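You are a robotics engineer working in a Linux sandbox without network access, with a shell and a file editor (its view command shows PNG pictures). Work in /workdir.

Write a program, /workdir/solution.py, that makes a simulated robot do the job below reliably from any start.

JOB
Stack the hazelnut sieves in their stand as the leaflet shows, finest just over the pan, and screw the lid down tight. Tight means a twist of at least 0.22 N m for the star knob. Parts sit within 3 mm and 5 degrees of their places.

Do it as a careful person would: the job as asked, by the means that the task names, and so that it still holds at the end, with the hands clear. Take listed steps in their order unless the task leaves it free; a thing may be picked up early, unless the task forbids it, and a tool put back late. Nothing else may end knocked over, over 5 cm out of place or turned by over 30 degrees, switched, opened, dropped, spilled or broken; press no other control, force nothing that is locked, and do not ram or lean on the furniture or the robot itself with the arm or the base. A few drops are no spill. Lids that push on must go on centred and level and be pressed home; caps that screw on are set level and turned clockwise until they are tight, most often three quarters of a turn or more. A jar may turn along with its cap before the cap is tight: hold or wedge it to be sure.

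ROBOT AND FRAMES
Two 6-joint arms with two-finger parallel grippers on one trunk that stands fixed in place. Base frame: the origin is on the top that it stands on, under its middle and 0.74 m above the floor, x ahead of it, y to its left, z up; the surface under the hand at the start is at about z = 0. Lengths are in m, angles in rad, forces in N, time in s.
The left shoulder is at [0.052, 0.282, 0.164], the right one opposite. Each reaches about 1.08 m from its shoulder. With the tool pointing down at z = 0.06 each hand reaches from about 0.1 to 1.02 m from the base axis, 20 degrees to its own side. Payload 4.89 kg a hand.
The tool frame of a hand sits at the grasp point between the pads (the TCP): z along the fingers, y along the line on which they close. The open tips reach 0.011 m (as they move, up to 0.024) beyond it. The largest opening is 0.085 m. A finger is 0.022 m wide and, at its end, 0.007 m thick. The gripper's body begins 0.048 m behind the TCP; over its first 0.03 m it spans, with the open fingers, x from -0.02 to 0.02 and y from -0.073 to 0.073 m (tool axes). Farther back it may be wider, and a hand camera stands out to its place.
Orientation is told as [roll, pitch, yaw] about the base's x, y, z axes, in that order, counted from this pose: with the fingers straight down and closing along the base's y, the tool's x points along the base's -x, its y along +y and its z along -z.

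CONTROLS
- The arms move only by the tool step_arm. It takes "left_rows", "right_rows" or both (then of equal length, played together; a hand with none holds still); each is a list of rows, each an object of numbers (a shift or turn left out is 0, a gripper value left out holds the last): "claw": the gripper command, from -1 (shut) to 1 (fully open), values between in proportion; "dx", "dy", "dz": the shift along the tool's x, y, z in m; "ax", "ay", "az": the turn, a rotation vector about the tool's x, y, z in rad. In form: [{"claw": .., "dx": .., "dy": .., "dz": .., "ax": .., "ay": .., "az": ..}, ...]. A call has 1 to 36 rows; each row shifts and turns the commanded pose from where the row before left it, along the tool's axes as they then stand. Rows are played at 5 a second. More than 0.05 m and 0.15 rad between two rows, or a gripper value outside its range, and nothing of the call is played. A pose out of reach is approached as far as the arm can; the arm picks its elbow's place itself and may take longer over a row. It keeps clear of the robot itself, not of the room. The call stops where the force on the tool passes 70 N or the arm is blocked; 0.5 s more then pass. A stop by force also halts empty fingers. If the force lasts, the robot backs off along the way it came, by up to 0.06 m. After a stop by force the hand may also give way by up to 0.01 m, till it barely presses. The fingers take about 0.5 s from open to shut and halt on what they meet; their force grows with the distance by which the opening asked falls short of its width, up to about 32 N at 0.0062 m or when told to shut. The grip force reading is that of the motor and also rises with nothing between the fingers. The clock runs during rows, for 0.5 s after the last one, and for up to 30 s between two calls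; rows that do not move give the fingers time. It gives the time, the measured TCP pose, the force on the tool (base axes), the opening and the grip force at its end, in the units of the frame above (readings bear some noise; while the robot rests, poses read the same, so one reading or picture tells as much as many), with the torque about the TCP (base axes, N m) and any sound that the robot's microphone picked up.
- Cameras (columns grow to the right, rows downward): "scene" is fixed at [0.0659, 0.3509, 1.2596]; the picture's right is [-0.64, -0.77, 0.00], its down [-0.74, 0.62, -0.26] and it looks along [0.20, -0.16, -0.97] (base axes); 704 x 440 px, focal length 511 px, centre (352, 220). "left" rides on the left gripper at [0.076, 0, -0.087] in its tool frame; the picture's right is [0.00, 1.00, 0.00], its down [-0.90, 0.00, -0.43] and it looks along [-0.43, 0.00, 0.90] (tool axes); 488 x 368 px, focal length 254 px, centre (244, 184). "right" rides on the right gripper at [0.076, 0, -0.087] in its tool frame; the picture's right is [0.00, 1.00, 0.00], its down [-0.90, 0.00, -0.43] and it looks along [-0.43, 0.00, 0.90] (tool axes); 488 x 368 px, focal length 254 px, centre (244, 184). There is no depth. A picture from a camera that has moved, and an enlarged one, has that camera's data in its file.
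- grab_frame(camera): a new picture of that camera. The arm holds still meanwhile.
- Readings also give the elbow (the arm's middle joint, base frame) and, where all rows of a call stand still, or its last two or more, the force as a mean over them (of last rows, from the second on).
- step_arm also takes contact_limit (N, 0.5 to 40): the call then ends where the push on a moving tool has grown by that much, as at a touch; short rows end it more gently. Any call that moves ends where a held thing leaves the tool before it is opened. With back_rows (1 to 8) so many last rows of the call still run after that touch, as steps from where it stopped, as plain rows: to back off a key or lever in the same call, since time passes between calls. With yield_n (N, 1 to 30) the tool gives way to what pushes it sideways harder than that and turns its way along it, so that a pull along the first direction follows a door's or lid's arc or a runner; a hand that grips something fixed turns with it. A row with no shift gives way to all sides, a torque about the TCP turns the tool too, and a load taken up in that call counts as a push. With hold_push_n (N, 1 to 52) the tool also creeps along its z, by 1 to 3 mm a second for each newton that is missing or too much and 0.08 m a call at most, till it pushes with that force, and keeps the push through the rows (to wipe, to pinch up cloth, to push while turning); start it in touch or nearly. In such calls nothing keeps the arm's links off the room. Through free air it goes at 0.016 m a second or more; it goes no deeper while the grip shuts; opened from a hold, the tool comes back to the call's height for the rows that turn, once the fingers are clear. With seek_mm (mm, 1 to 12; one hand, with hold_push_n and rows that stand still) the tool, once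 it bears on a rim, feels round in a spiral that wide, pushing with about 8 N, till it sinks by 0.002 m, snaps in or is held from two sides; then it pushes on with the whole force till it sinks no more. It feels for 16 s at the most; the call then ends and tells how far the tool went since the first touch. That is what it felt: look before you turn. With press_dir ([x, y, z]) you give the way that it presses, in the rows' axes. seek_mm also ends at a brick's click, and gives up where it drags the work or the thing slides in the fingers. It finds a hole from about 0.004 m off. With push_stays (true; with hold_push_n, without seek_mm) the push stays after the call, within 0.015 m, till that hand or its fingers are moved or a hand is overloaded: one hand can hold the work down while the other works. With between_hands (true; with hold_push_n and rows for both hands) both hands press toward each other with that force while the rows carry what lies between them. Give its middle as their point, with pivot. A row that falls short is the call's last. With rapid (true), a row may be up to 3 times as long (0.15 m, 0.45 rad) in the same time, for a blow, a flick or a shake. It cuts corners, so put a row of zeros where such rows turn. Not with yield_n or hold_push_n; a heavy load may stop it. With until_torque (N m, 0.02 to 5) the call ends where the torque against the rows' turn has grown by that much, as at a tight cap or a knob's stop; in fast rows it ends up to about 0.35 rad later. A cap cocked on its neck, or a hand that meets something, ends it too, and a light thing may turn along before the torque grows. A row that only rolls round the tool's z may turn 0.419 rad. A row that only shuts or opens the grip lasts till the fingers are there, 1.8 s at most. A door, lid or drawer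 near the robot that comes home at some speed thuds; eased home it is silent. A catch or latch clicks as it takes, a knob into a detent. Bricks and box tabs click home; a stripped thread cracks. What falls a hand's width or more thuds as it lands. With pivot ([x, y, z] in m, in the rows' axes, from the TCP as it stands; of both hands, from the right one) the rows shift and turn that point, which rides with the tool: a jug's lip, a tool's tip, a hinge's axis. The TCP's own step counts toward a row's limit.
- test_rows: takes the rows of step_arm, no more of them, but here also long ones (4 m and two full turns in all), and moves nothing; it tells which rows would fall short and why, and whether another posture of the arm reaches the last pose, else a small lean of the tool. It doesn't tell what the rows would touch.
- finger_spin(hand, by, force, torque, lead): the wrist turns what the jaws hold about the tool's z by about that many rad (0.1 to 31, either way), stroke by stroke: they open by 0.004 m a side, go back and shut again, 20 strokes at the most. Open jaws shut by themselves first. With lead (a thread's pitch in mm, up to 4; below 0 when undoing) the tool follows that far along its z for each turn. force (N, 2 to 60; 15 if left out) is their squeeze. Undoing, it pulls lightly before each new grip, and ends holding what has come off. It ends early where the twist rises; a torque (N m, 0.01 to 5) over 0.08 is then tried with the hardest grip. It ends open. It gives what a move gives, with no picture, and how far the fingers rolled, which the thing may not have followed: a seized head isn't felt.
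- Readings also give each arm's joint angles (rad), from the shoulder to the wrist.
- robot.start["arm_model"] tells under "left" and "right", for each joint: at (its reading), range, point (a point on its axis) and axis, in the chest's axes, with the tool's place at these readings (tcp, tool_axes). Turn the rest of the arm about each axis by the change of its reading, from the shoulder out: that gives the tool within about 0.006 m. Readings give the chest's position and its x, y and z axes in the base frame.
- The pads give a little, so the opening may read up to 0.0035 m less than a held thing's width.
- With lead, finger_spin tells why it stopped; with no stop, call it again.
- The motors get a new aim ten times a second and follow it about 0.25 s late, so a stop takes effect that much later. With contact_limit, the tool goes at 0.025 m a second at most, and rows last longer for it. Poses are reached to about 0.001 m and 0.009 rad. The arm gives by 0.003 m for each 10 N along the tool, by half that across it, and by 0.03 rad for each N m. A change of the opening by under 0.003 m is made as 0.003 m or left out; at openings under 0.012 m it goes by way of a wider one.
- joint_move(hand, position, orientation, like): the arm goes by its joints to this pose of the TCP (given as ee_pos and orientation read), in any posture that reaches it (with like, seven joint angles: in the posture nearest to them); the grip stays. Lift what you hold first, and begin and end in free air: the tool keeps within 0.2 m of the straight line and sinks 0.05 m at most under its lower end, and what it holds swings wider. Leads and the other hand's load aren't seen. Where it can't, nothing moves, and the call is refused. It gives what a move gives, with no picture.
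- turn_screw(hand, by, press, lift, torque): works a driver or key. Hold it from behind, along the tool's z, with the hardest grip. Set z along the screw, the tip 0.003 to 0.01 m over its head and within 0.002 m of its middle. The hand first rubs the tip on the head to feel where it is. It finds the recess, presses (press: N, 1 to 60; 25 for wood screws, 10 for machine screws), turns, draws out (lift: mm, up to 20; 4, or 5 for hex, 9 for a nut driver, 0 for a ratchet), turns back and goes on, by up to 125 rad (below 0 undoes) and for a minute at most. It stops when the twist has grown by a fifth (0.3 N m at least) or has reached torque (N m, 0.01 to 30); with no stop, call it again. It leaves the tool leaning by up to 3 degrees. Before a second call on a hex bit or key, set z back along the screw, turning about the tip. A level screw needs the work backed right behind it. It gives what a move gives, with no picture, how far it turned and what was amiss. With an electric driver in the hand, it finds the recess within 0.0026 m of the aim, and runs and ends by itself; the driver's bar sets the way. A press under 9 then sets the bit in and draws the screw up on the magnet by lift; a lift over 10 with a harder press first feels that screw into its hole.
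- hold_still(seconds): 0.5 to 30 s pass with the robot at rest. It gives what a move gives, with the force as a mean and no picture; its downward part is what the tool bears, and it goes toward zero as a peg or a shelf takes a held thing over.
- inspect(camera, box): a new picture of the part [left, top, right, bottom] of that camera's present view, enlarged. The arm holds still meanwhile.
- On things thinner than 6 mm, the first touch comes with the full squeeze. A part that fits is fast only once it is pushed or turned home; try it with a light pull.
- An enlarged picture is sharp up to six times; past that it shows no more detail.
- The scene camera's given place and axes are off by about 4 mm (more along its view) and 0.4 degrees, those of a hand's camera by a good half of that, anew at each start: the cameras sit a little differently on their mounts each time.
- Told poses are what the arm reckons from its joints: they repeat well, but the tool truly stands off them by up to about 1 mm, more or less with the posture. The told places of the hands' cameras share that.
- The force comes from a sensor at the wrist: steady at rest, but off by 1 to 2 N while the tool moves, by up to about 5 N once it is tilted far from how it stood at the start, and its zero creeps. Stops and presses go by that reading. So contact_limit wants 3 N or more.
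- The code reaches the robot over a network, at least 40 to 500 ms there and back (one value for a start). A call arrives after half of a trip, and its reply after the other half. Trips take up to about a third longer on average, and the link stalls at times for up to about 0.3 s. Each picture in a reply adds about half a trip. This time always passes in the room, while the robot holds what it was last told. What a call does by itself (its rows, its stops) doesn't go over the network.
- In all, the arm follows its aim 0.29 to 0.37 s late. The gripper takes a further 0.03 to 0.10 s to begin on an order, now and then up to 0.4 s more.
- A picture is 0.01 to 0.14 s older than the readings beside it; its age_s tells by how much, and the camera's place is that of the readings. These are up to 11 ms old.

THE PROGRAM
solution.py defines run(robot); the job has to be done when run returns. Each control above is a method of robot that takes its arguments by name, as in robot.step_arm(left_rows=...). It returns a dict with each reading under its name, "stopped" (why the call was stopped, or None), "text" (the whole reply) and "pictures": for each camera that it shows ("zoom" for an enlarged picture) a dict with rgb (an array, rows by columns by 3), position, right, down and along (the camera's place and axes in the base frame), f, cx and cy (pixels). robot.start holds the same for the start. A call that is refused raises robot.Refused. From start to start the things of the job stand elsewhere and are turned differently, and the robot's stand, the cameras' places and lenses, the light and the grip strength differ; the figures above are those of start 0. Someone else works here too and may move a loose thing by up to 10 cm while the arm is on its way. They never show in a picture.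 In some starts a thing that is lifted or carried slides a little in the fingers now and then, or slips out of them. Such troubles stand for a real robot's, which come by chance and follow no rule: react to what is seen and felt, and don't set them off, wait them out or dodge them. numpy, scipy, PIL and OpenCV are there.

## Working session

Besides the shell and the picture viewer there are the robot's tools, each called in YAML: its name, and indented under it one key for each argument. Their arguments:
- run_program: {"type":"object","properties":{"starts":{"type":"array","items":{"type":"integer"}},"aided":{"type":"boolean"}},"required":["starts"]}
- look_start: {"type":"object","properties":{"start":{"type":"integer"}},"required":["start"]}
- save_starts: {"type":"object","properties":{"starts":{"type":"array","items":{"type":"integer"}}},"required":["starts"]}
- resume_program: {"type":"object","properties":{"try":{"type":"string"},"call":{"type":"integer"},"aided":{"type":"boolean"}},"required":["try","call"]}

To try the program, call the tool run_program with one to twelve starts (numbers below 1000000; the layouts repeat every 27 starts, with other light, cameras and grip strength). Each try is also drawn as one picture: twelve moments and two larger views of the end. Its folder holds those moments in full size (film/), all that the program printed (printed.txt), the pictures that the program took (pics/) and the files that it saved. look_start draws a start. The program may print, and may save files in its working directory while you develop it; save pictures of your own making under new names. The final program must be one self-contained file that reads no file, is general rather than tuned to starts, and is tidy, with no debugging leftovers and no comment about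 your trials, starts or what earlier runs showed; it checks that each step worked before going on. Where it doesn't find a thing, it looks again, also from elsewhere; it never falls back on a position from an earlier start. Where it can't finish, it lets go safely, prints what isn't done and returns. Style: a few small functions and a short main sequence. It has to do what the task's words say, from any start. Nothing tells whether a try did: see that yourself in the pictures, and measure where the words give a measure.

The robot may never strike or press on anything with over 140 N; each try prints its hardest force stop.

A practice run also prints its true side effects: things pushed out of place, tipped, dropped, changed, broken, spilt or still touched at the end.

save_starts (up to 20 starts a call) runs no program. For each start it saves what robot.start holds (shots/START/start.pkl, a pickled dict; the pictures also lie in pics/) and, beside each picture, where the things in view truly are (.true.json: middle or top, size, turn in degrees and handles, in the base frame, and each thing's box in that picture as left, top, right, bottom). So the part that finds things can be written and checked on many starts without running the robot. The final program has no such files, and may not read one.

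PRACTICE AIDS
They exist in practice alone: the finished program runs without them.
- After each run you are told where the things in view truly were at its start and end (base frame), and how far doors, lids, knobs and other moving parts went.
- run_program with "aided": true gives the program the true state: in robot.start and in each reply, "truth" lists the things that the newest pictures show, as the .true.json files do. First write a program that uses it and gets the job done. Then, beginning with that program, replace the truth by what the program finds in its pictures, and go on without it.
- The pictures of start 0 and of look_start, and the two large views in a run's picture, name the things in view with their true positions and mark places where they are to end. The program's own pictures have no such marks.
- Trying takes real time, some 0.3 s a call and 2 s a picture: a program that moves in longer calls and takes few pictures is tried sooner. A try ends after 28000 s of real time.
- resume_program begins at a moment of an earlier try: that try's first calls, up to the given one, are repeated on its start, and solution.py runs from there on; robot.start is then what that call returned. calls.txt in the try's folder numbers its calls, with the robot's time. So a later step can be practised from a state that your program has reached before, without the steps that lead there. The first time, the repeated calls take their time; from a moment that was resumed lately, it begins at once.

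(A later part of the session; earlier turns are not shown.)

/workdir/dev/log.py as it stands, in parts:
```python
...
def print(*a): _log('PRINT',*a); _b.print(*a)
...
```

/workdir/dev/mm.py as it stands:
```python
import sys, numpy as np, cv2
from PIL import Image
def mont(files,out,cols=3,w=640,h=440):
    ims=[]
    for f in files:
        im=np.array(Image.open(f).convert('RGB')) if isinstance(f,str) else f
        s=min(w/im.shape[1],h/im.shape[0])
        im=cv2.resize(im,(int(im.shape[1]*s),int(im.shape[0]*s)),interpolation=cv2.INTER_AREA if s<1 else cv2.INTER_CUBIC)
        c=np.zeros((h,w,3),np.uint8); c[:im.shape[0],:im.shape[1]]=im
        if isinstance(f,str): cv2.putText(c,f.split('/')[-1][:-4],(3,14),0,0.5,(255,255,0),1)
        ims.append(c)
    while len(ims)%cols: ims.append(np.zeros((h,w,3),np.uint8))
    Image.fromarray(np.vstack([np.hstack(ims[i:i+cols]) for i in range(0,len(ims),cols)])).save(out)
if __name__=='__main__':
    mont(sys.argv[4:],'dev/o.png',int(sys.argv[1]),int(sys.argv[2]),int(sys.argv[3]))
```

```bash
cd /workdir && cp good_056.py solution.py && python3 - <<'E'
import sys,glob,numpy as np
sys.path.insert(0,'dev')
from mm import mont
ims=[]
for d in sorted(glob.glob('runs/05[78]_start3001')):
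    fs=[f for f in sorted(glob.glob(d+'/pics/*.png')) if '/000_' not in f]; print(d,[f.split('/')[-1] for f in fs][-3:])
    ims+=[[f for f in fs if c in f][-1] for c in ('left','right','scene')]
mont(ims,'dev/o.png',3,600,400)
E
```

```text
runs/057_start3001 ['300_left.png', '301_right.png', '302_scene.png']
runs/058_start3001 ['498_left.png', '499_right.png', '500_scene.png']
```

View /workdir/dev/o.png

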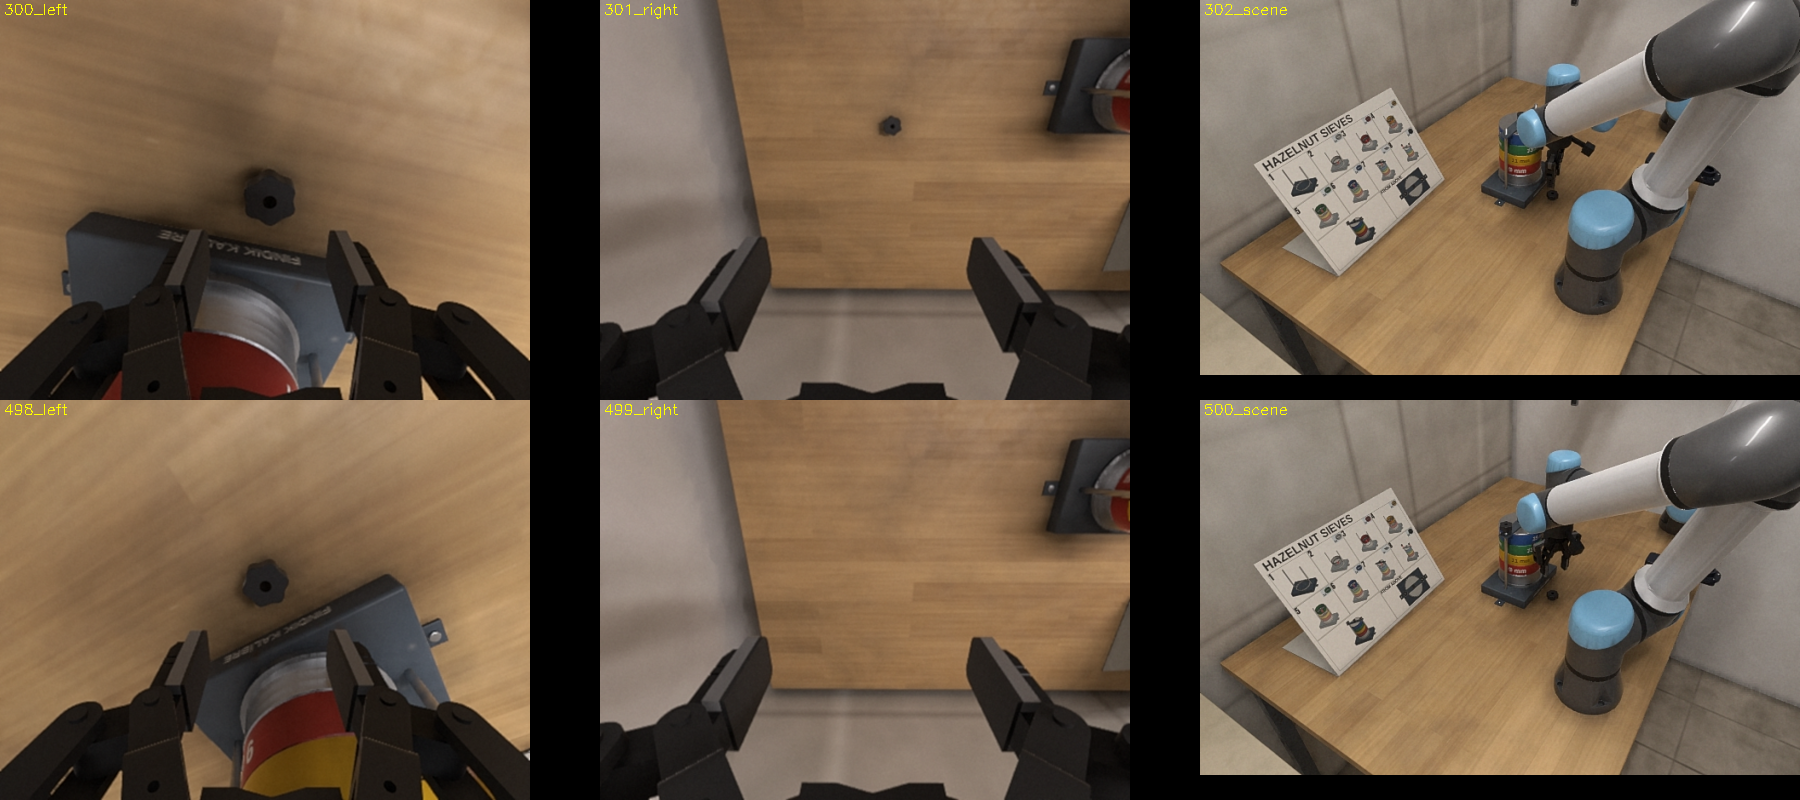

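```bash
cd /workdir; md5sum solution.py good_056.py; wc -l src/*; cat src/00_head.py src/10_geometry.py src/20_parts.py src/40_arm.py
```

```text
2721e78eac0421078687607215e848bb  solution.py
2721e78eac0421078687607215e848bb  good_056.py
   20 src/00_head.py
   77 src/10_geometry.py
   64 src/20_parts.py
  182 src/30_vision.py
  152 src/40_arm.py
  144 src/50_cell.py
  112 src/60_survey.py
  266 src/70_handling.py
   68 src/80_main.py
 1085 total
"""Stacks the hazelnut sieves in their stand and screws the lid down with the two star knobs."""
import gc
import itertools
import warnings
from functools import cached_property

import cv2
import numpy as np
from scipy.optimize import differential_evolution, least_squares
from scipy.spatial.transform import Rotation

warnings.filterwarnings('ignore', 'Gimbal lock')    # any of the equal sets of angles will do

TURN = 2 * np.pi


class Trouble(Exception):
    """A step that did not work out."""


# ---------------------------------------------------------------- geometry
# A pose is [x, y, z, roll, pitch, yaw]. A hand's frame has its origin at the TCP, y along the
# jaws and z up the gripper; a part's frame has its origin in the middle of its foot.

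def pose(x=0., y=0., z=0., roll=0., pitch=0., yaw=0.):
    return np.array([x, y, z, roll, pitch, yaw], float)


def axes(at):
    return Rotation.from_euler('xyz', at[..., 3:]).as_matrix()


def carry(at, points):
    """Points given in the frame of a pose (or of each of several poses), in the outer frame."""
    return np.asarray(points, float) @ np.swapaxes(axes(at), -1, -2) + at[..., None, :3]


def wrapped(angle):
    return (angle + np.pi) % TURN - np.pi


def unwound(at, yaw):
    """The same pose, with its yaw as near to the given one as whole turns bring it."""
    return np.r_[at[:5], yaw + wrapped(at[5] - yaw)]


def chain(a, b):
    angles = Rotation.from_matrix(axes(a) @ axes(b)).as_euler('xyz')
    return unwound(np.r_[carry(a, [b[:3]])[0], angles], a[5] + b[5])


def inverse(a):
    angles = Rotation.from_matrix(axes(a).T).as_euler('xyz')
    return unwound(np.r_[-a[:3] @ axes(a), angles], -a[5])


def raised(at, height):
    return at + pose(z=height)


def backed(at, length):
    """The pose (or each of several) moved along its own z."""
    return np.concatenate([at[..., :3] + length * axes(at)[..., 2], at[..., 3:]], -1)


def tilt(at):
    return np.arccos(np.clip(axes(at)[2, 2], -1, 1))


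def apart(a, b):
    return np.hypot(a[0] - b[0], a[1] - b[1])


def distance(poses, at):
    """How unlike poses are, with 0.1 m counted as much as a radian."""
    return np.linalg.norm((poses - at) * (10, 10, 10, 1, 1, 1), axis=-1)


def between(waypoints, step=0.045, turn=0.11):
    """Poses along the straight legs between waypoints, at most one step apart."""
    poses = [waypoints[0]]
    for a, b in zip(waypoints, waypoints[1:]):
        count = max(np.linalg.norm(b[:3] - a[:3]) / step, np.linalg.norm(b[3:] - a[3:]) / turn)
        poses += list(np.linspace(a, b, int(count) + 2)[1:])
    return np.array(poses)


def circle(radius, z=0., count=72):
    angles = np.arange(count) * TURN / count
    return np.c_[radius * np.cos(angles), radius * np.sin(angles), np.full(count, z)]


def rectangle(half_x, half_y, z):
    corners = [pose(a * half_x, b * half_y, z) for a, b in ((1, 1), (-1, 1), (-1, -1), (1, -1), (1, 1))]
    return between(corners, step=0.005)[:-1, :3]


# ---------------------------------------------------------------- the parts

RINGS = ('pan', 'red', 'yellow', 'green', 'blue')    # the leaflet's order, from the bottom up
LOOSE = RINGS[1:] + ('lid', 'pan', 'knob')           # from the easiest to tell to the hardest
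PLATE_TOP, NESTING, ROD_OFFSET, ROD_TOP = 0.030, 0.032, 0.078, 0.224
RODS = (ROD_OFFSET, -ROD_OFFSET)
LID_SEAT = PLATE_TOP + len(RINGS) * NESTING
KNOB_SEAT = LID_SEAT + 0.016
THREAD_START, THREAD_PITCH = KNOB_SEAT + 0.0075, 0.00125
TIGHT = 0.35                                         # N m; the job asks for at least 0.22
STEPS = ([(name, pose(z=PLATE_TOP + level * NESTING)) for level, name in enumerate(RINGS + ('lid',))]
         + [('knob', pose(0, rod, THREAD_START)) for rod in RODS])    # each part and its place in the stand


class Shape:
    """A kind of part: its bulk as discs (x, y, radius), its sharp edges as loops, the tubes (radii
    and heights) that may hide them, and where (radius, height) the pads take it."""

    def __init__(self, discs, height, loops, tubes, symmetry, grip=(0., 0.), width=0., opening=0.):
        self.discs, self.height, self.tubes, self.symmetry = np.array(discs), height, tubes, symmetry
        self.grip, self.width, self.opening = grip, width, opening
        self.points = np.concatenate(loops)
        self.runs = np.concatenate([np.roll(loop, -1, 0) - np.roll(loop, 1, 0) for loop in loops])

    def middle(self, at):
        return pose(*backed(at, self.height / 2)[:3])

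    def resting(self, at):
        """That pose, at the height at which the part just touches the bench."""
        return raised(at, -carry(at, self.points)[:, 2].min())

    def edges(self, eye):
        """The points on its edges that show to an eye, followed by points just ahead of those."""
        ways = (eye - self.points) / np.linalg.norm(eye - self.points, axis=1, keepdims=True)
        x, y, z = (self.points + np.arange(0.002, 0.13, 0.001)[:, None, None] * ways).T
        shown = ~np.any([(np.hypot(x, y) > inner) & (np.hypot(x, y) < outer) & (z > bottom) & (z < top)
                         for inner, outer, bottom, top in self.tubes], (0, 2))
        return np.r_[self.points[shown], (self.points + 0.05 * self.runs)[shown]]


def star(z):
    lobes = 0.0154 + 0.0012 * np.cos(np.arange(48) * 6 * TURN / 48)
    return circle(1., count=48) * lobes[:, None] + (0, 0, z)


RING = Shape([(0, 0, 0.06)], 0.04,
             [circle(0.06, 0.0395), circle(0.0575, 0.0403), circle(0.06, 0.008, 48),
              circle(0.057, 0.01, 36), circle(0.054, 0.0095, 36), circle(0.054, 0.0035, 48)],
             tubes=[(0.058, 0.0598, 0.008, 0.039)],
             symmetry=0, grip=(0.0585, 0.023), width=0.004, opening=0.03)
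LID = Shape([(0, 0, 0.06), (0, 0.075, 0.02), (0, -0.075, 0.02)], 0.038,
            [circle(0.0598, 0.0105), rectangle(0.013, 0.0918, 0.016), circle(0.012, 0.0375, 16)]
            + [circle(0.0047, 0.016, 16) + (0, y, 0) for y in RODS],
            tubes=[(0., 0.0115, 0.016, 0.037)], symmetry=2, grip=(0., 0.031), width=0.024, opening=0.05)
KNOB = Shape([(0, 0, 0.017)], 0.02,
             [star(0.02), star(0.008), circle(0.004, 0.02, 32), circle(0.009, 0., 48), circle(0.004, 0., 24)],
             tubes=[(0., 0.015, 0.0082, 0.0198), (0., 0.0088, 0.0002, 0.009)],
             symmetry=6, grip=(0., 0.015), width=0.03, opening=0.055)
STAND = Shape([(0, 0, 0.064)] + [(x, y, 0.01) for x, y, _ in rectangle(0.061, 0.09, 0)[::2]], PLATE_TOP,
              [circle(0.0568, 0.038, 120), circle(0.064, 0.038, 120), rectangle(0.0705, 0.0993, 0.029)],
              tubes=[(0.0575, 0.0635, PLATE_TOP, 0.0375)], symmetry=2)
SHAPES = dict(dict.fromkeys(RINGS, RING), lid=LID, knob=KNOB, stand=STAND)


# ---------------------------------------------------------------- the arms

TO_TOOL = (-1, 1, -1)    # from the axes of a hand's frame to those that the robot's rows use


def beads(*links):
    """Balls [x, y, z, radius] strung along links given as (starts, ends, radius, count)."""
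    strings = []
    for starts, ends, radius, count in links:
        centres = np.linspace(starts, ends, count, axis=1)
        strings.append(np.dstack([centres, np.full(centres.shape[:2], radius)]))
    return np.concatenate(strings, 1)


def gap(these, those):
    """The least distance between two sets of balls, for each pose."""
    spans = np.linalg.norm(these[:, :, None, :3] - those[:, None, :, :3], axis=-1)
    return (spans - these[:, :, None, 3] - those[:, None, :, 3]).min((1, 2))


def rows_along(poses):
    """The rows of step_arm that lead a hand from each pose to the next."""
    rows = []
    for start, end in zip(poses, poses[1:]):
        shift = chain(inverse(start), end)
        values = np.r_[shift[:3] * TO_TOOL, Rotation.from_matrix(axes(shift)).as_rotvec() * TO_TOOL]
        rows.append(dict(zip(('dx', 'dy', 'dz', 'ax', 'ay', 'az'), values.tolist())))
    return rows


def claw(opening):
    return float(np.clip(2 * opening / 0.085 - 1, -1, 1))


class Arm:
    """One arm: where it is, what it holds, and the calls that move it."""

    def __init__(self, robot, name):
        self.robot, self.name, self.side = robot, name, 1 if name == 'left' else -1
        self.shoulder = np.add(robot.start['chest position'], robot.start['arm_model'][name]['point'][0])
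        self.mount = pose()    # how far the camera sits off its told place
        self.stand = None      # the stand's pose as this hand measures it
        self.load = None       # the name of what it holds
        self.gripped = None    # the pose of that in the hand's frame when it was gripped
        self.held = None       # the same as it was last seen
        self.bias = 0.         # how much too high the camera saw it while it still stood on the bench
        self.read(robot.start)

    def read(self, reply):
        joints = reply[f'{self.name}_joint angles']
        told = np.r_[reply[f'{self.name}_ee_pos'], reply[f'{self.name}_orientation']]
        self.aim = self.pose = unwound(told, self.side * (joints[6] - joints[0]))
        self.opening = reply[f'{self.name}_opening']
        return reply

    def call(self, control, **arguments):
        try:
            reply = self.read(control(**arguments))
        except self.robot.Refused as refusal:
            raise Trouble(f'the {self.name} arm refused: {refusal}') from refusal
        if self.load and self.opening < SHAPES[self.load].width / 3:
            self.load = None
            raise Trouble('it has slipped out of the fingers')
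        return reply

    def play(self, rows, **options):
        return self.call(self.robot.step_arm, **{f'{self.name}_rows': rows}, **options)

    def reaches(self, *waypoints):
        """Whether the robot could take this hand through the waypoints. Nothing moves."""
        rows = rows_along(between([self.aim, *waypoints], step=1., turn=0.5))
        try:
            reply = self.robot.test_rows(**{f'{self.name}_rows': rows})
        except self.robot.Refused:
            return False
        return f'{self.name} hand would fall short' not in reply

    def move(self, *waypoints, step=0.045, opening=None, **options):
        """Goes through the waypoints. Returns why the move was stopped, or None."""
        poses = between([self.aim, *waypoints], step)
        rows = rows_along(poses)
        if opening is not None:
            rows[0]['claw'] = claw(opening)
        for first in range(0, len(rows), 36):
            stopped = self.play(rows[first:first + 36], **options)['stopped']
            if stopped:
                return stopped
        miss = self.pose - poses[-1]
        if np.linalg.norm(miss[:3]) > 0.008 or np.linalg.norm(miss[3:]) > 0.04:
            return 'it fell short'
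        self.aim = poses[-1] + 0.3 * miss    # the motors keep their aim, not the pose that was reached
        return None

    def go(self, *waypoints, **options):
        stopped = self.move(*waypoints, **options)
        if stopped:
            raise Trouble(f'the {self.name} arm did not arrive: {stopped}')

    def grip(self, opening):
        aim = self.aim
        self.play([{'claw': claw(opening)}])
        self.aim = aim

    def push_home(self, seek):
        """Pushes lightly straight down, feeling round or just giving way, so that its load sinks home."""
        down = -axes(self.pose)[2] * TO_TOOL
        manner = {'seek_mm': 3} if seek else {'yield_n': 1.5}
        self.play([{'dz': 0.}] * 14, hold_push_n=6, press_dir=down.tolist(), **manner)

    def look(self):
        gc.collect()    # the optimiser leaves cycles that would keep old pictures in memory
        shot = self.robot.grab_frame(camera=self.name)['pictures'][self.name]
        return Picture(shot, self.pose, self.opening, self.mount)

    def heading(self, poses):
        out = poses[:, :3] + 0.242 * axes(poses)[:, :, 2] - self.shoulder
        span = np.hypot(out[:, 0], out[:, 1])
        return np.arctan2(out[:, 1], out[:, 0]) + self.side * np.arcsin(np.minimum(0.134 / span, 1)), span

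    def limbs(self, poses, opening, loaded=True):
        """For each pose of the hand: trunk, forearm, wrist and tip as balls, and the reach to spare."""
        heading, span = self.heading(poses)
        up, ahead = axes(poses)[:, :, 2], np.c_[np.cos(heading), np.sin(heading), 0 * heading]
        inward, shoulder = self.side * np.cross(ahead, (0, 0, 1)), self.shoulder + 0 * ahead
        across = self.side * np.cross(up, inward)
        neck = poses[:, :3] + 0.242 * up
        bend = neck - 0.1 * across / np.linalg.norm(across, axis=1, keepdims=True)
        forward, rise = ((bend - shoulder) * ahead).sum(1), bend[:, 2] - self.shoulder[2]
        reach = np.hypot(forward, rise)
        slope = np.arctan2(rise, forward) + np.arccos(np.minimum((0.027 + reach ** 2) / (0.85 * reach), 1))
        elbow = shoulder + 0.425 * (ahead * np.cos(slope)[:, None] + np.outer(np.sin(slope), (0, 0, 1)))
        trunk = beads((shoulder - (0, 0, 0.16), shoulder + (0, 0, 0.02), 0.064, 6),
                      (shoulder + 0.04 * inward, shoulder + 0.158 * inward, 0.06, 4),
                      (shoulder + 0.138 * inward, elbow + 0.138 * inward, 0.05, 10))
        forearm = beads((elbow + 0.027 * inward, elbow + 0.147 * inward, 0.055, 4),
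                        (elbow, bend - 0.127 * inward, 0.04, 10))
        wrist = beads((bend - 0.147 * inward, bend, 0.04, 5), (1.3 * bend - 0.3 * neck, neck, 0.04, 4),
                      (neck + 0.035 * up, poses[:, :3] + 0.085 * up, 0.04, 7))
        tip = [(-0.076, 0, 0.097, 0.028)]
        for side in (1, -1):
            tip += [(0, side * (opening / 2 + 0.002), z, 0.012) for z in (-0.01, 0.005, 0.02)]
            tip += [(0, side * (opening / 4 + 0.03), 0.055, 0.022)]
        if self.load and loaded:
            for x, y, radius in SHAPES[self.load].discs:
                rim = circle(max(radius - 0.015, 0), 0.015, 12 if radius > 0.02 else 1) + (x, y, 0)
                tip += [(*point, 0.02) for point in carry(self.held, rim)]
        tip = np.array(tip)
        tip = np.dstack([carry(poses, tip[:, :3]), np.tile(tip[:, 3], (len(poses), 1))])
        spare = np.min([0.82 - reach, span - 0.145, 0.2 * (3.0 - abs(poses[:, 5] - heading))], 0)
        return trunk, forearm, wrist, tip, spare
```

```bash
cd /workdir; cat src/50_cell.py src/60_survey.py
```

```text
# ---------------------------------------------------------------- the workplace

TRAVEL = 0.30       # height at which a hand carries things over the rods
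HOVER = 0.07        # height over a grip from which a hand takes its last look
ROOMY = 0.03        # clearance beyond which more is of no use
NARROW = 0.004      # clearance that is too little
MARGINS = ((0.04, 0.018), (0., 0.))    # of links and tip to the robot's body: as a rule, and in tight spots
MAST = beads((np.array([[0., 0., 0.]]), np.array([[0., 0., 0.05]]), 0.055, 2),
             (np.array([[-0.1, 0., 0.085]]), np.array([[0.05, 0., 0.085]]), 0.035, 6),
             (np.array([[0.02, 0., 0.1]]), np.array([[-0.2, 0., 0.9]]), 0.03, 24))


def crowding(clearance):
    """What it costs to pass that near to something."""
    return (np.maximum(ROOMY - clearance, 0) / 0.01) ** 2 + 100 * (clearance < NARROW)


class Cell:
    """The robot and what is known of the things around it."""

    def __init__(self, robot):
        self.robot, self.arms = robot, [Arm(robot, 'left'), Arm(robot, 'right')]
        self.stand = None
        self.done = 0                                # how many of the STEPS are done
        self.shaken = False                          # whether the stack was touched since its last check
        self.shift = pose()                          # how far off its place the next part is aimed
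        self.loose = {name: [] for name in LOOSE}    # where the other parts were last seen
        self.doubted = []                            # where a hand came away empty
        self.leaflet = np.empty((0, 4))
        self.walls = None                            # ahead, right and left
        self.choice, self.shunned = pose(), []       # hand poses: the last, and those that failed
        self.margins = MARGINS[0]

    def missing(self):
        return [name for name, _ in STEPS[self.done:]]

    def other(self, arm):
        return self.arms[arm is self.arms[0]]

    def posts(self, spared=None):
        """All that stands on the bench but the spared thing, as upright cylinders [x, y, radius, top]."""
        posts = list(self.leaflet)
        things = [(name, at) for name in LOOSE for at in self.loose[name] if at is not spared]
        if self.stand is not None:
            rods = carry(self.stand, [(0, y, 0) for y in RODS])
            posts += [(x, y, 0.004, ROD_TOP) for x, y, _ in rods]
            if self.stand is not spared:
                things.append(('stand', self.stand))
                top = min(PLATE_TOP + self.done * NESTING, KNOB_SEAT)
                posts += [(*self.stand[:2], 0.061, top)] + [(x, y, 0.018, top) for x, y, _ in rods]
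        for name, at in things:
            discs = SHAPES[name].discs
            centres = carry(at, discs * (1, 1, 0))
            posts += [(x, y, r, z + SHAPES[name].height) for (x, y, z), r in zip(centres, discs[:, 2])]
        return np.array(posts).reshape(-1, 4)

    def clearance(self, arm, poses, opening=0.085, loaded=True, spared=None, other_at=None):
        """For each pose of that hand: how near the arm and its load come to anything."""
        if len(poses) > 40:    # by halves, to spare memory
            return np.concatenate([self.clearance(arm, half, opening, loaded, spared, other_at)
                                   for half in np.array_split(poses, 2)])
        trunk, forearm, wrist, tip, spare = arm.limbs(poses, opening, loaded)
        other = self.other(arm)
        other_at = other.pose if other_at is None else other_at
        others = np.concatenate([*other.limbs(other_at[None], other.opening)[:4], MAST], 1)
        links = np.concatenate([trunk[:, 6:], forearm, wrist], 1)
        balls, (wide, slim) = np.concatenate([links, tip], 1), self.margins
        gaps = [spare, gap(wrist, trunk) - wide, gap(tip, trunk) - slim, gap(links, others) - wide,
                gap(tip, others) - slim, (balls[..., 2] - balls[..., 3])[:, :links.shape[1] + 1].min(1)]
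        posts = self.posts(spared)
        if len(posts):
            beside = np.linalg.norm(balls[:, :, None, :2] - posts[:, :2], axis=-1) - posts[:, 2]
            over = np.maximum(balls[:, :, None, 2] - posts[:, 3], 0)
            gaps.append((np.hypot(np.maximum(beside, 0), over) - balls[:, :, None, 3]).min((1, 2)))
        if self.walls is not None:
            x, y, _, radius = balls.transpose(2, 0, 1)
            ahead, right, left = self.walls
            gaps.append((np.min([ahead - x, y - right, left - y], 0) - radius).min(1))
        return np.min(gaps, 0)

    def route(self, arm, goal, opening, *onward):
        """Waypoints to the goal, straight or up, across and down, that keep best clear of
        everything and from which the arm also gets on to the onward poses; or None."""
        def lifted(at, height, out):
            away = (at[:2] - arm.shoulder[:2]) / apart(at, arm.shoulder)
            return np.r_[at[:2] + out * away, max(at[2], height), at[3:]]

        opening, routes, rated = max(arm.opening, opening or 0), [[goal]], []
        if self.clearance(arm, goal[None], opening)[0] < 0:
            return None
        outs = sorted(itertools.product((0, 0.1, 0.2), repeat=2), key=sum)
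        for (first, last), height, bow in itertools.product(outs, (TRAVEL, TRAVEL + 0.08), (0, 0.12, -0.12)):
            start, end = lifted(arm.aim, height, first), lifted(goal, height, last)
            routes.append([start, lifted((start + end) / 2, height, bow), end, goal])
        for route in routes:
            room = self.clearance(arm, between([arm.aim, *route], 0.02), opening)
            if room.min() > ROOMY and arm.reaches(*route, *onward):
                return route
            if room.min() > min(NARROW, room[0] - 0.002):
                rated.append((crowding(room).sum() + 0.1 * len(room), route))
        best = [route for _, route in sorted(rated, key=lambda option: option[0])[:4]]
        return next((route for route in best if arm.reaches(*route, *onward)), None)

    def travel(self, arm, goal, opening=None):
        route = self.route(arm, goal, opening)
        if route is None:
            raise Trouble(f'no clear way for the {arm.name} arm')
        arm.go(*route, opening=opening)

    def parking(self, arm):
        return pose(0.42, self.stand[1] + arm.side * 0.42, 0.42)

    def park(self, arm):
        if np.linalg.norm((arm.pose - self.parking(arm))[:3]) > 0.02:
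            self.travel(arm, self.parking(arm))

    def choices(self, arms, options, lead_in, opening, spared):
        """Of (cost, pose) options for a hand, those that leave room, as (arm, pose), the best first."""
        rated, count = [], 12 if any(self.margins) else 30
        for arm in arms:
            costs, poses = map(np.array, zip(*options))
            swing = wrapped(poses[:, 5] - arm.heading(poses)[0])
            poses[:, 5] = arm.heading(poses)[0] + swing
            room = np.min([self.clearance(arm, these, opening, False, spared, self.parking(self.other(arm)))
                           for these in (poses, lead_in(poses))], 0)
            costs += crowding(room) + 0.2 * abs(swing) + 0.2 * distance(poses, arm.pose)
            costs += 6 * np.maximum(-arm.side * poses[:, 1], 0)
            costs += sum(4 * (distance(poses, failed) < 0.6) for failed in self.shunned)
            rated += [(costs[i], arm, poses[i]) for i in np.argsort(costs)[:count] if room[i] > NARROW]
        return [option[1:] for option in sorted(rated, key=lambda option: option[0])]

    def approach(self, arms, options, lead_in, opening, spared=None):
        """Picks the best option that is within reach, and brings the hand to lead_in(pose).
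        Returns the arm and the pose."""
        for self.margins in MARGINS:
            for arm, self.choice in self.choices(arms, options, lead_in, opening, spared):
                self.park(self.other(arm))
                route = self.route(arm, lead_in(self.choice), opening, self.choice)
                if route:
                    arm.go(*route, opening=None if arm.load else opening)
                    return arm, self.choice
        raise Trouble('no hand has room to get there')


# ---------------------------------------------------------------- finding things

# From where each hand looks at its own side and at the middle, as (x, y, outward roll), round by round.
VIEWS = (((0.5, 0.27, 0.12), (0.4, 0.06, 0)),
         ((0.56, 0.3, 0.4), (0.32, 0.12, 0)),
         ((0.38, 0.28, 0.35), (0.47, 0.06, 0)))


def room_at(cell, at):
    """How far that spot on the bench is from the bench's ends, the robot and the known things."""
    posts = [(*arm.shoulder[:2], 0.075, 1) for arm in cell.arms] + [(0, 0, 0.06, 1), *cell.posts()]
    x, y, radius, _ = np.array(posts).T
    ahead, right, left = cell.walls
    return min(*np.hypot(x - at[0], y - at[1]) - radius, ahead - at[0], at[1] - right, left - at[1])


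def note_parts(cell, pictures):
    """Notes afresh where the pictures show the parts that are not yet in place, and returns
    whether all of them are beyond doubt."""
    missing = cell.missing()
    for picture in pictures:
        picture.hide(cell.stand, (-0.073, 0.073), (-0.102, 0.102), (0, PLATE_TOP))
        if 'lid' not in missing:
            picture.hide(cell.stand, (-0.018, 0.018), (-0.097, 0.097), (LID_SEAT, ROD_TOP + 0.01))
    cell.loose, sure = {name: [] for name in LOOSE}, 0
    for name in (name for name in LOOSE if name in missing):
        found = [sighting for picture in pictures for sighting in sightings(picture, name)]
        rated = []
        for own, at in found:
            votes = sum(like ** 6 for like, near in found if apart(near, at) < 0.02)
            doubts = sum(apart(spot, at) < 0.02 for spot in cell.doubted)
            rated.append((votes * 0.1 ** doubts, own, at))
        for votes, _, at in sorted(rated, key=lambda option: option[:2], reverse=True):
            fits = room_at(cell, at) > 0.6 * SHAPES[name].discs[0, 2]
            if fits and len(cell.loose[name]) < missing.count(name):
                cell.loose[name].append(at)
                sure += votes > (0.8 if name == 'knob' else 0.05)
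    return sure == len(missing)


def note_fixtures(cell, pictures):
    """Notes the stand, the bench's ends (which may be walls) and the leaflet that stands on it."""
    found = [(*sighting, picture) for picture in pictures for sighting in sightings(picture, 'stand')]
    if not found:
        return
    _, at, picture = max(found, key=lambda sighting: sighting[0])
    cell.stand = fit(picture, 'stand', at, pose(0.015, 0.015, yaw=0.25))[0]
    wood = np.max([picture.from_above(0)[0]['lit'] for picture in pictures], 0) > 0.5
    wood = cv2.morphologyEx(wood.astype(np.uint8), cv2.MORPH_OPEN, np.ones((5, 5), np.uint8))
    _, labels, stats, _ = cv2.connectedComponentsWithStats(wood)
    bench = labels == 1 + stats[1:, cv2.CC_STAT_AREA].argmax()
    xs, ys = GRID[bench.sum(1) > 40, 0, 0], GRID[0, bench.sum(0) > 40, 1]
    cell.walls = xs.max() + 0.005, ys.min() - 0.005, ys.max() + 0.005
    x, y = GRID.transpose(2, 0, 1)
    covered = ~bench & (x > 0.2) & (x < xs.max()) & (y > ys.min()) & (y < ys.max())
    large = cv2.morphologyEx(covered.astype(np.uint8), cv2.MORPH_OPEN, np.ones((31, 61), np.uint8))
    spots = GRID[::8, ::8][large[::8, ::8] > 0]
    cell.leaflet = np.array([(x, y, 0.02, min(0.27, 0.07 + 1.4 * (x - spots[:, 0].min())))
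                             for x, y in spots]).reshape(-1, 4)


def survey(cell, outer, inner):
    """Pictures of the bench from above: from each hand one at its own side and one near the middle."""
    def visit(arm, x, y, roll):
        route = cell.route(arm, pose(x, arm.side * y, 0.5, arm.side * roll, 0.44), 0.085)
        if route:
            arm.go(*route, opening=0.085)

    pictures = []
    for spot in (outer, inner):
        for arm in cell.arms:
            visit(arm, *spot)
            pictures.append(arm.look())
            if spot is inner:
                visit(arm, *outer)
    return pictures


def search(cell):
    """Looks over the bench, and again from elsewhere if need be. Returns whether all that is
    missing from the stand has been found."""
    pictures = []
    for outer, inner in VIEWS:
        pictures += survey(cell, outer, inner)
        if cell.stand is None:
            note_fixtures(cell, pictures)
        if cell.stand is not None and note_parts(cell, pictures):
            return True
    if cell.stand is None:
        raise Trouble('the stand is not in sight')
    return False


def measure_stand(cell, arm):
    """Looks at the stand from all sides, which also tells how this hand's camera is mounted."""
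    cell.park(cell.other(arm))
    views = [pose(-0.02, 0, TRAVEL), pose(-0.0585, 0, 0.13, yaw=np.pi / 2),
             pose(-0.0585, 0, 0.13, yaw=-np.pi / 2), pose(0.02, 0, TRAVEL, yaw=-arm.side * 2.7)]
    pictures, stands = [], []
    for view in views:
        cell.travel(arm, chain(cell.stand, view), opening=0.03)
        picture = arm.look()
        stand, quality = fit(picture, 'stand', cell.stand, pose(0.012, 0.012, 0.008, yaw=0.05))
        if quality > 0.4:
            pictures.append(picture)
            stands.append(stand)
    if len(pictures) < 3:
        raise Trouble(f'the {arm.name} camera does not show the stand well')
    arm.mount, arm.stand = calibrate(pictures, stands)
    cell.stand = arm.stand
```

```bash
cd /workdir; cat src/70_handling.py src/80_main.py
```

```text
# ---------------------------------------------------------------- taking and placing

BITE = 0.013    # how far beyond the TCP the shut pads bite
GAP = 0.035     # height over its seat at which a part is lined up
FALLEN = 0.45   # tilt from which on a part has to be stood up again
YAWS = np.arange(24) * TURN / 24
LEANS = np.arange(-5, 6) * 0.2


def examine(arm, name, guess, play, pivot=None):
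    """The pose of the part as a new picture shows it; it has to be near the guess."""
    picture = arm.look()
    for wider in (1, 2):
        found, share = fit(picture, name, guess, wider * play, pivot)
        if share > 0.4:
            return found
    raise Trouble('it is not where it was')


def fallen_knob(at, tip, yaw=0., twist=0.):
    turned = chain(pose(roll=tip, yaw=yaw), pose(yaw=twist))
    return KNOB.resting(turned + pose(*at[:2]) - KNOB.middle(turned))


def stances(shape, at):
    """Ways in which a part may lie near that pose, as (pose, play, handicap), the likeliest first."""
    spin = 3.4 / shape.symmetry if shape.symmetry else 0
    yield at, pose(0.03, 0.03, yaw=spin), 0
    yield at, pose(0.06, 0.06, yaw=spin), 0
    if shape is KNOB:
        yield fallen_knob(at, np.pi), pose(0.03, 0.03, yaw=spin), 0
        for angles in itertools.product((0.77, np.pi / 2), YAWS[::2], (0, TURN / 12)):
            yield fallen_knob(at, *angles), pose(0.012, 0.012, 0.002, 0.15, 0.15, 0.3), 0.1
    else:
        yield raised(at, 0.01), pose(0.025, 0.025, 0.012, 0.35, 0.35, spin / 4), 0.15


def identify(arm, name, at):
    """How the part lies, which may be askew after a fall, as a new picture shows it."""
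    picture, best, best_share = arm.look(), None, 0.4
    for guess, play, handicap in stances(SHAPES[name], at):
        found, share = fit(picture, name, guess, play)
        if share - handicap > best_share:
            best, best_share = found, share - handicap
        if best_share > 0.78:
            break
    if best is None:
        raise Trouble('it is not where it was')
    return best


def check_hold(arm):
    """Measures how the part sits in the fingers, since it may have slid, and returns its pose."""
    shape, up = SHAPES[arm.load], axes(arm.gripped)[:, 2]
    pivot = chain(arm.pose, pose(z=-BITE, pitch=np.arctan2(up[0], up[2])))
    sway = (0, 0.1) if shape is KNOB else (0.1, 0.2)
    play = pose(0.005, 0.003, 0.01, *sway, 0.05 * shape.symmetry)
    guess = raised(chain(arm.pose, arm.gripped), arm.bias)
    found = raised(examine(arm, arm.load, guess, play, pivot), -arm.bias)
    arm.held = chain(inverse(arm.pose), found)
    return found


def grips(shape, at):
    """Ways to take a part, as (cost, pose of the hand): best along its axis and square to it."""
    radius, height = shape.grip
    x, y, z = backed(at, height)[:3]
    up = axes(at)[:, 2]
    sloping = np.hypot(up[0], up[1]) > 0.1
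    for yaw, lean, side in itertools.product(YAWS, LEANS, {radius, -radius}):
        hand = pose(x, y, max(z, height) + 0.004 * abs(np.sin(lean)), pitch=lean,
                    yaw=yaw + (np.arctan2(up[1], up[0]) if sloping else at[5]))
        _, across, along = np.clip(up @ axes(hand), -1, 1)
        cost = 6 * np.arccos(along) + 15 * abs(across) + 2 * abs(np.sin(yaw * shape.symmetry / 2))
        yield cost, chain(hand, pose(0, side, BITE))


def hover(cell, shape, at):
    """Brings the hand that suits best over the part. Returns its arm and the pose to grip from."""
    return cell.approach(cell.arms, list(grips(shape, at)), lambda hand: backed(hand, HOVER),
                         shape.opening, spared=at)


def take(cell, name):
    """Picks up a part, looking again on the way in case it has been moved. Returns the arm."""
    if not cell.loose[name]:
        raise Trouble('it is not in sight')
    shape, at = SHAPES[name], cell.loose[name][0]
    cell.doubted.append(at)
    arm, hand = hover(cell, shape, at)
    at[:] = identify(arm, name, at)
    arm, hand = hover(cell, shape, at)
    arm.go(hand, step=0.005, contact_limit=8)
    if apart(at, examine(arm, name, at, pose(0.008, 0.008))) > 0.005:
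        raise Trouble('it has moved')
    arm.grip(0)
    if arm.opening < shape.width / 2 or arm.opening > shape.width + 0.007:
        raise Trouble('the fingers missed it')
    cell.doubted.pop()
    arm.load, arm.bias = name, 0.
    arm.held = arm.gripped = chain(inverse(arm.pose), cell.loose[name].pop(0))
    arm.bias = check_hold(arm)[2] - at[2]
    retreat(arm)
    return arm


def retreat(arm):
    """Draws the hand back the way it came: along itself from the bench, upward from the stand."""
    arm.go(backed(arm.aim, HOVER) if arm.pose[2] < 0.05 else raised(arm.aim, HOVER))


def let_go(arm):
    opening, arm.load = SHAPES[arm.load].opening, None
    arm.grip(opening)
    retreat(arm)


def lower(arm, hand):
    """Lowers the held part gently, with the hand to about that pose. Returns whether it has touched."""
    return bool(arm.move(raised(hand, 0.012), step=0.003, contact_limit=4)
                or arm.move(raised(hand, -0.01), step=0.001, contact_limit=3))


def set_down(cell, arm):
    """Sets the held part down on a free spot, as near to upright as the hand can turn it."""
    name, shape, handy = arm.load, SHAPES[arm.load], (0.42, cell.stand[1] + arm.side * 0.3)
    need = max(np.hypot(x, y) + radius for x, y, radius in shape.discs) + 0.015
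    spots = [spot for spot in GRID[::8, ::8].reshape(-1, 2) if room_at(cell, spot) > need]
    spots.sort(key=lambda spot: apart(spot, handy) - 2 * min(room_at(cell, spot), 0.1))
    options = []
    for spot, lean, yaw in itertools.product(spots[:12:3], LEANS, YAWS[::2]):
        part = np.r_[spot, chain(pose(pitch=lean, yaw=yaw), arm.held)[2:]]
        options.append((8 * tilt(part), chain(shape.resting(part), inverse(arm.held))))
    _, hand = cell.approach([arm], options, lambda hand: backed(hand, HOVER), shape.opening)
    lower(arm, hand)
    let_go(arm)
    part = chain(hand, arm.held)
    cell.loose[name].insert(0, pose(*shape.middle(part)[:2], yaw=part[5]))


def fetch(cell, name):
    """Takes a part the right way up. Returns the arm that holds it."""
    for _ in range(6):
        arm = take(cell, name)
        if tilt(check_hold(arm)) < FALLEN:
            return arm
        set_down(cell, arm)
    raise Trouble('it does not stay upright')


def seated(shape, at, seat, slack=0.004):
    height = at[2] - seat[2]
    return apart(at, seat) < 0.004 and -0.004 < height < slack - shape.discs[0, 2] * tilt(at)


def put(cell, arm, seat):
    """Lowers the held part by touch, and lets go only once it is down on the seat."""
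    def over(height):
        return chain(raised(seat, height), inverse(arm.held))

    shape, lift = SHAPES[arm.load], ROD_TOP + 0.04 - seat[2]
    yaws = YAWS[::12] if shape is LID else YAWS
    options = [(0., chain(seat + pose(yaw=yaw), inverse(arm.held))) for yaw in yaws]
    _, hand = cell.approach([arm], options, lambda hand: raised(hand, lift), shape.opening, cell.stand)
    seat, cell.shaken = chain(hand, arm.held), True
    if lift > 0.1:
        check_hold(arm)
    for again in (False, True):
        arm.go(over(GAP))
        check_hold(arm)
        arm.go(over(GAP))
        touched = lower(arm, over(0))
        if arm.load in ('pan', 'knob'):    # the stand bears a push; the loose stack does not
            arm.push_home(seek=again or shape is KNOB)
        if seated(shape, check_hold(arm), seat, slack=0.003) and touched:
            return let_go(arm)
    raise Trouble('it does not go down on its seat')


def near_seat(arm, name, seat):
    """The pose of the part on or askew over its seat, as the hand above it sees it; or None."""
    picture, shape = arm.look(), SHAPES[name]
    turn = 0.1 * shape.symmetry
    for guess, play in ((seat, pose(0.005, 0.005, 0.008, 0.08, 0.08, turn)),
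                        (raised(seat, 0.007), pose(0.02, 0.02, 0.014, 0.25, 0.25, turn))):
        found, share = fit(picture, name, guess, play)
        if share > {RING: 0.72, LID: 0.64, KNOB: 0.56}[shape]:
            return found
    return None


# ---------------------------------------------------------------- stacking

ATTEMPTS = 8    # at any one step


def accept(cell, found, seat):
    """Counts the step as done if its part is down on the seat, and returns whether it is."""
    name = STEPS[cell.done][0]
    if found is None or not seated(SHAPES[name], found, seat):
        return False
    off_axis = np.clip(0.6 * (found - seat)[:2], -0.001, 0.001)    # nested rings have some play
    cell.done, cell.shaken, cell.shift = cell.done + 1, False, pose(*off_axis * (name in RINGS))
    return True


def do_step(cell):
    name, place = STEPS[cell.done]
    arm = fetch(cell, name)
    seat = chain(arm.stand, place)
    put(cell, arm, seat + cell.shift)
    if not accept(cell, near_seat(arm, name, seat), seat):
        raise Trouble('it has not stayed on its seat')


def draw_back(cell):
    """After a step has failed: the hands draw back, and set down what they still hold."""
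    cell.shunned.append(cell.choice)
    for arm in cell.arms:
        if not arm.load:
            arm.grip(max(arm.opening, 0.02) + 0.01)
        if arm.pose[2] < 0.05:
            arm.move(backed(arm.pose, HOVER), step=0.005, contact_limit=20)
        elif apart(arm.pose, cell.stand) < 0.1 and arm.pose[2] < TRAVEL:
            arm.move(raised(arm.pose, TRAVEL - arm.pose[2]), step=0.005, contact_limit=20)
        if arm.load:
            set_down(cell, arm)


def take_stock(cell):
    """Finds out, from the top down, how much of the stack is right, and takes off what is not."""
    top = STEPS[cell.done][1][2] + 0.01
    for cell.done in range(cell.done, -1, -1):
        name, place = STEPS[cell.done]
        arm, _ = hover(cell, SHAPES[name], chain(cell.stand, pose(*place[:2], top)))
        seat = chain(arm.stand, place)
        found = near_seat(arm, name, seat)
        if accept(cell, found, seat):
            return
        if found is not None:
            cell.loose[name].insert(0, found)
            set_down(cell, take(cell, name))
    cell.shaken, cell.shift = False, pose()


def stack(cell):
    """Does the steps in their order. After any trouble it looks at how things stand and goes on."""
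    failed_at = []
    while cell.missing():
        step = cell.done + 1
        try:
            if failed_at:
                draw_back(cell)
                if cell.shaken or not search(cell):
                    take_stock(cell)
                    search(cell)
            while cell.missing():
                step = cell.done + 1
                do_step(cell)
        except Trouble as trouble:
            print(f'Trouble at step {step}: {trouble}.')
            failed_at.append(step)
            if failed_at.count(step) == ATTEMPTS:
                raise Trouble(f'step {step} fails again and again') from trouble


# ---------------------------------------------------------------- screwing down

def spin(arm, rod, turned, angle):
    """Turns the knob on that rod on by the angle at most. Returns how far, and whether it is tight."""
    foot = max(THREAD_START - THREAD_PITCH * turned / TURN, KNOB_SEAT + 0.001)
    hand = chain(arm.stand, pose(0, rod, foot + KNOB.grip[1] + BITE))
    hand[5] = arm.heading(hand[None])[0][0]
    arm.go(raised(hand, 0.045), hand, opening=KNOB.opening)
    reply = arm.call(arm.robot.finger_spin, hand=arm.name, by=angle, force=15, torque=TIGHT,
                     lead=1000 * THREAD_PITCH)
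    arm.grip(KNOB.opening)
    arm.go(raised(arm.aim, 0.045))
    return reply['fingers rolled'], 'twist' in (reply['stopped'] or '')


def screw_down(cell):
    """Runs the knobs down in turn, so that the lid stays level, till neither goes any further."""
    arm = min(cell.arms, key=lambda arm: apart(arm.pose, cell.stand))
    cell.park(cell.other(arm))
    cell.travel(arm, raised(arm.stand, TRAVEL), opening=KNOB.opening)
    turned = dict.fromkeys(RODS, 0.)
    for _ in range(16):
        done = True
        for rod in RODS:
            rolled, tight = spin(arm, rod, turned[rod], float(np.clip(30 - turned[rod], 3, 15)))
            turned[rod] += rolled
            done = done and tight and rolled < 0.6
        if done:
            return
    raise Trouble('the knobs do not get tight')


def check_knobs(cell):
    for rod in RODS:
        arm, _ = hover(cell, KNOB, chain(cell.stand, pose(0, rod, THREAD_START)))
        seat = chain(arm.stand, pose(0, rod, KNOB_SEAT))
        if not seated(KNOB, examine(arm, 'knob', seat, pose(0.004, 0.004, 0.009, yaw=0.6)), seat):
            raise Trouble('a knob is tight but does not seem to be down on the lid')


# ---------------------------------------------------------------- the job

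def withdraw(cell):
    """Puts down whatever is still held and takes the hands away."""
    try:
        if cell.missing():
            draw_back(cell)
        for arm in cell.arms:
            cell.park(arm)
    except Trouble as trouble:
        print(f'The hands may not be clear: {trouble}.')


def run(robot):
    cell = Cell(robot)
    try:
        search(cell)
        for arm in cell.arms:
            measure_stand(cell, arm)
        stack(cell)
        screw_down(cell)
        check_knobs(cell)
        print('The sieves are stacked and the lid is tight.')
    except Trouble as trouble:
        left_out = ', '.join(cell.missing()) or 'nothing'
        print(f'Not done: {trouble}. Not in the stand: {left_out}. The lid is not known to be tight.')
    if cell.stand is not None:
        withdraw(cell)
```

```bash
cd /workdir; ls runs | tail -8; cat dev/t65.py; ls runs/057* runs/058*; sed -n 250,268p runs/056_start3001/calls.txt | cut -c1-260; sed -n 444,455p runs/056_start3001/calls.txt | cut -c1-260; cat runs/056_start3001/printed.txt | tail -30
```

```text
056_start3004
056_start3005
056_start3006
056_start3007
056_start3019
056_start3022
057_start3001
058_start3001
import pickle,warnings; warnings.simplefilter('ignore')
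exec(open('dev/lib.py').read())
for f in sorted(glob.glob('src/[4-8]*.py')): exec(open(f).read())
D='runs/056_start3001'
num=lambda f:int(re.search(r'(\d+)_',f.split('/')[-1]).group(1))
FS=sorted(handpics(D),key=num)
def P(n): return pic([f for f in FS if num(f)==n][0])
class R: pass
robot=R(); robot.start=pickle.load(open('shots/1/start.pkl','rb')); cell=Cell(robot)
first=[pic(f) for f in FS[2:6]]; note_fixtures(cell,first); print('stand',cell.stand,'walls',np.array(cell.walls),'leaflet',len(cell.leaflet),cell.leaflet.min(0),cell.leaflet.max(0))
print(note_parts(cell,first),{n:[a[:2].round(3).tolist() for a in v] for n,v in cell.loose.items()})
if __name__=='__main__':
    for f in FS:
        if num(f) in range(258,445) or num(f) in range(100,135):
            h=handof(pic(f)); print('%d%s(%.2f,%.2f,%.2f l%.1f y%.1f)'%(num(f),f.split('_')[-1][0],*h[:3],h[4],h[5]),end=' ')
    mont([p.file for p in first],'dev/o.png',4,440,332)
runs/057_start3001:
calls.txt
film
film.png
pics
printed.txt
solution.py

runs/058_start3001:
calls.txt
film
film.png
pics
printed.txt
solution.py
250 406.4 s step_arm
251 409.9 s step_arm
252 409.9 s grab_frame
253 411.4 s step_arm
254 412.4 s step_arm
255 412.5 s grab_frame
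256 414.9 s test_rows
257 417.8 s step_arm
258 417.9 s grab_frame
259 420.3 s test_rows
260 421.5 s step_arm
261 423.2 s step_arm
262 424.2 s step_arm
263 425.1 s step_arm
264 426.8 s test_rows
265 430.2 s step_arm
266 430.3 s grab_frame
267 431.3 s test_rows
268 432.9 s step_arm
444 641.6 s test_rows
445 644.3 s step_arm
446 646.5 s test_rows
447 649.1 s step_arm
448 650.6 s test_rows
449 654.8 s step_arm
450 655.8 s step_arm
451 656.7 s step_arm
452 658.3 s test_rows
453 661.7 s step_arm
454 661.8 s grab_frame
455 662.8 s test_rows
Trouble at step 2: no hand has room to get there.
Trouble at step 4: it is not where it was.
Trouble at step 7: the left arm did not arrive: stopped in row 6 (left hand): the force on the tool changed by as much as was asked; the commanded pose now lies on the row's line, as far along as the tool got.
Trouble at step 8: it is not where it was.
Trouble at step 8: the left arm did not arrive: stopped in row 16 (left hand): the force on the tool passed its limit at 111 N (the readings are from after the stop); the commanded pose is now the measured one.
Trouble at step 8: no hand has room to get there.
Trouble at step 8: it is not where it was.
Trouble at step 8: it is not where it was.
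Trouble at step 8: no hand has room to get there.
Trouble at step 8: it is not where it was.
Trouble at step 8: it is not where it was.
Not done: step 8 fails again and again. Not in the stand: knob. The lid is not known to be tight.
```

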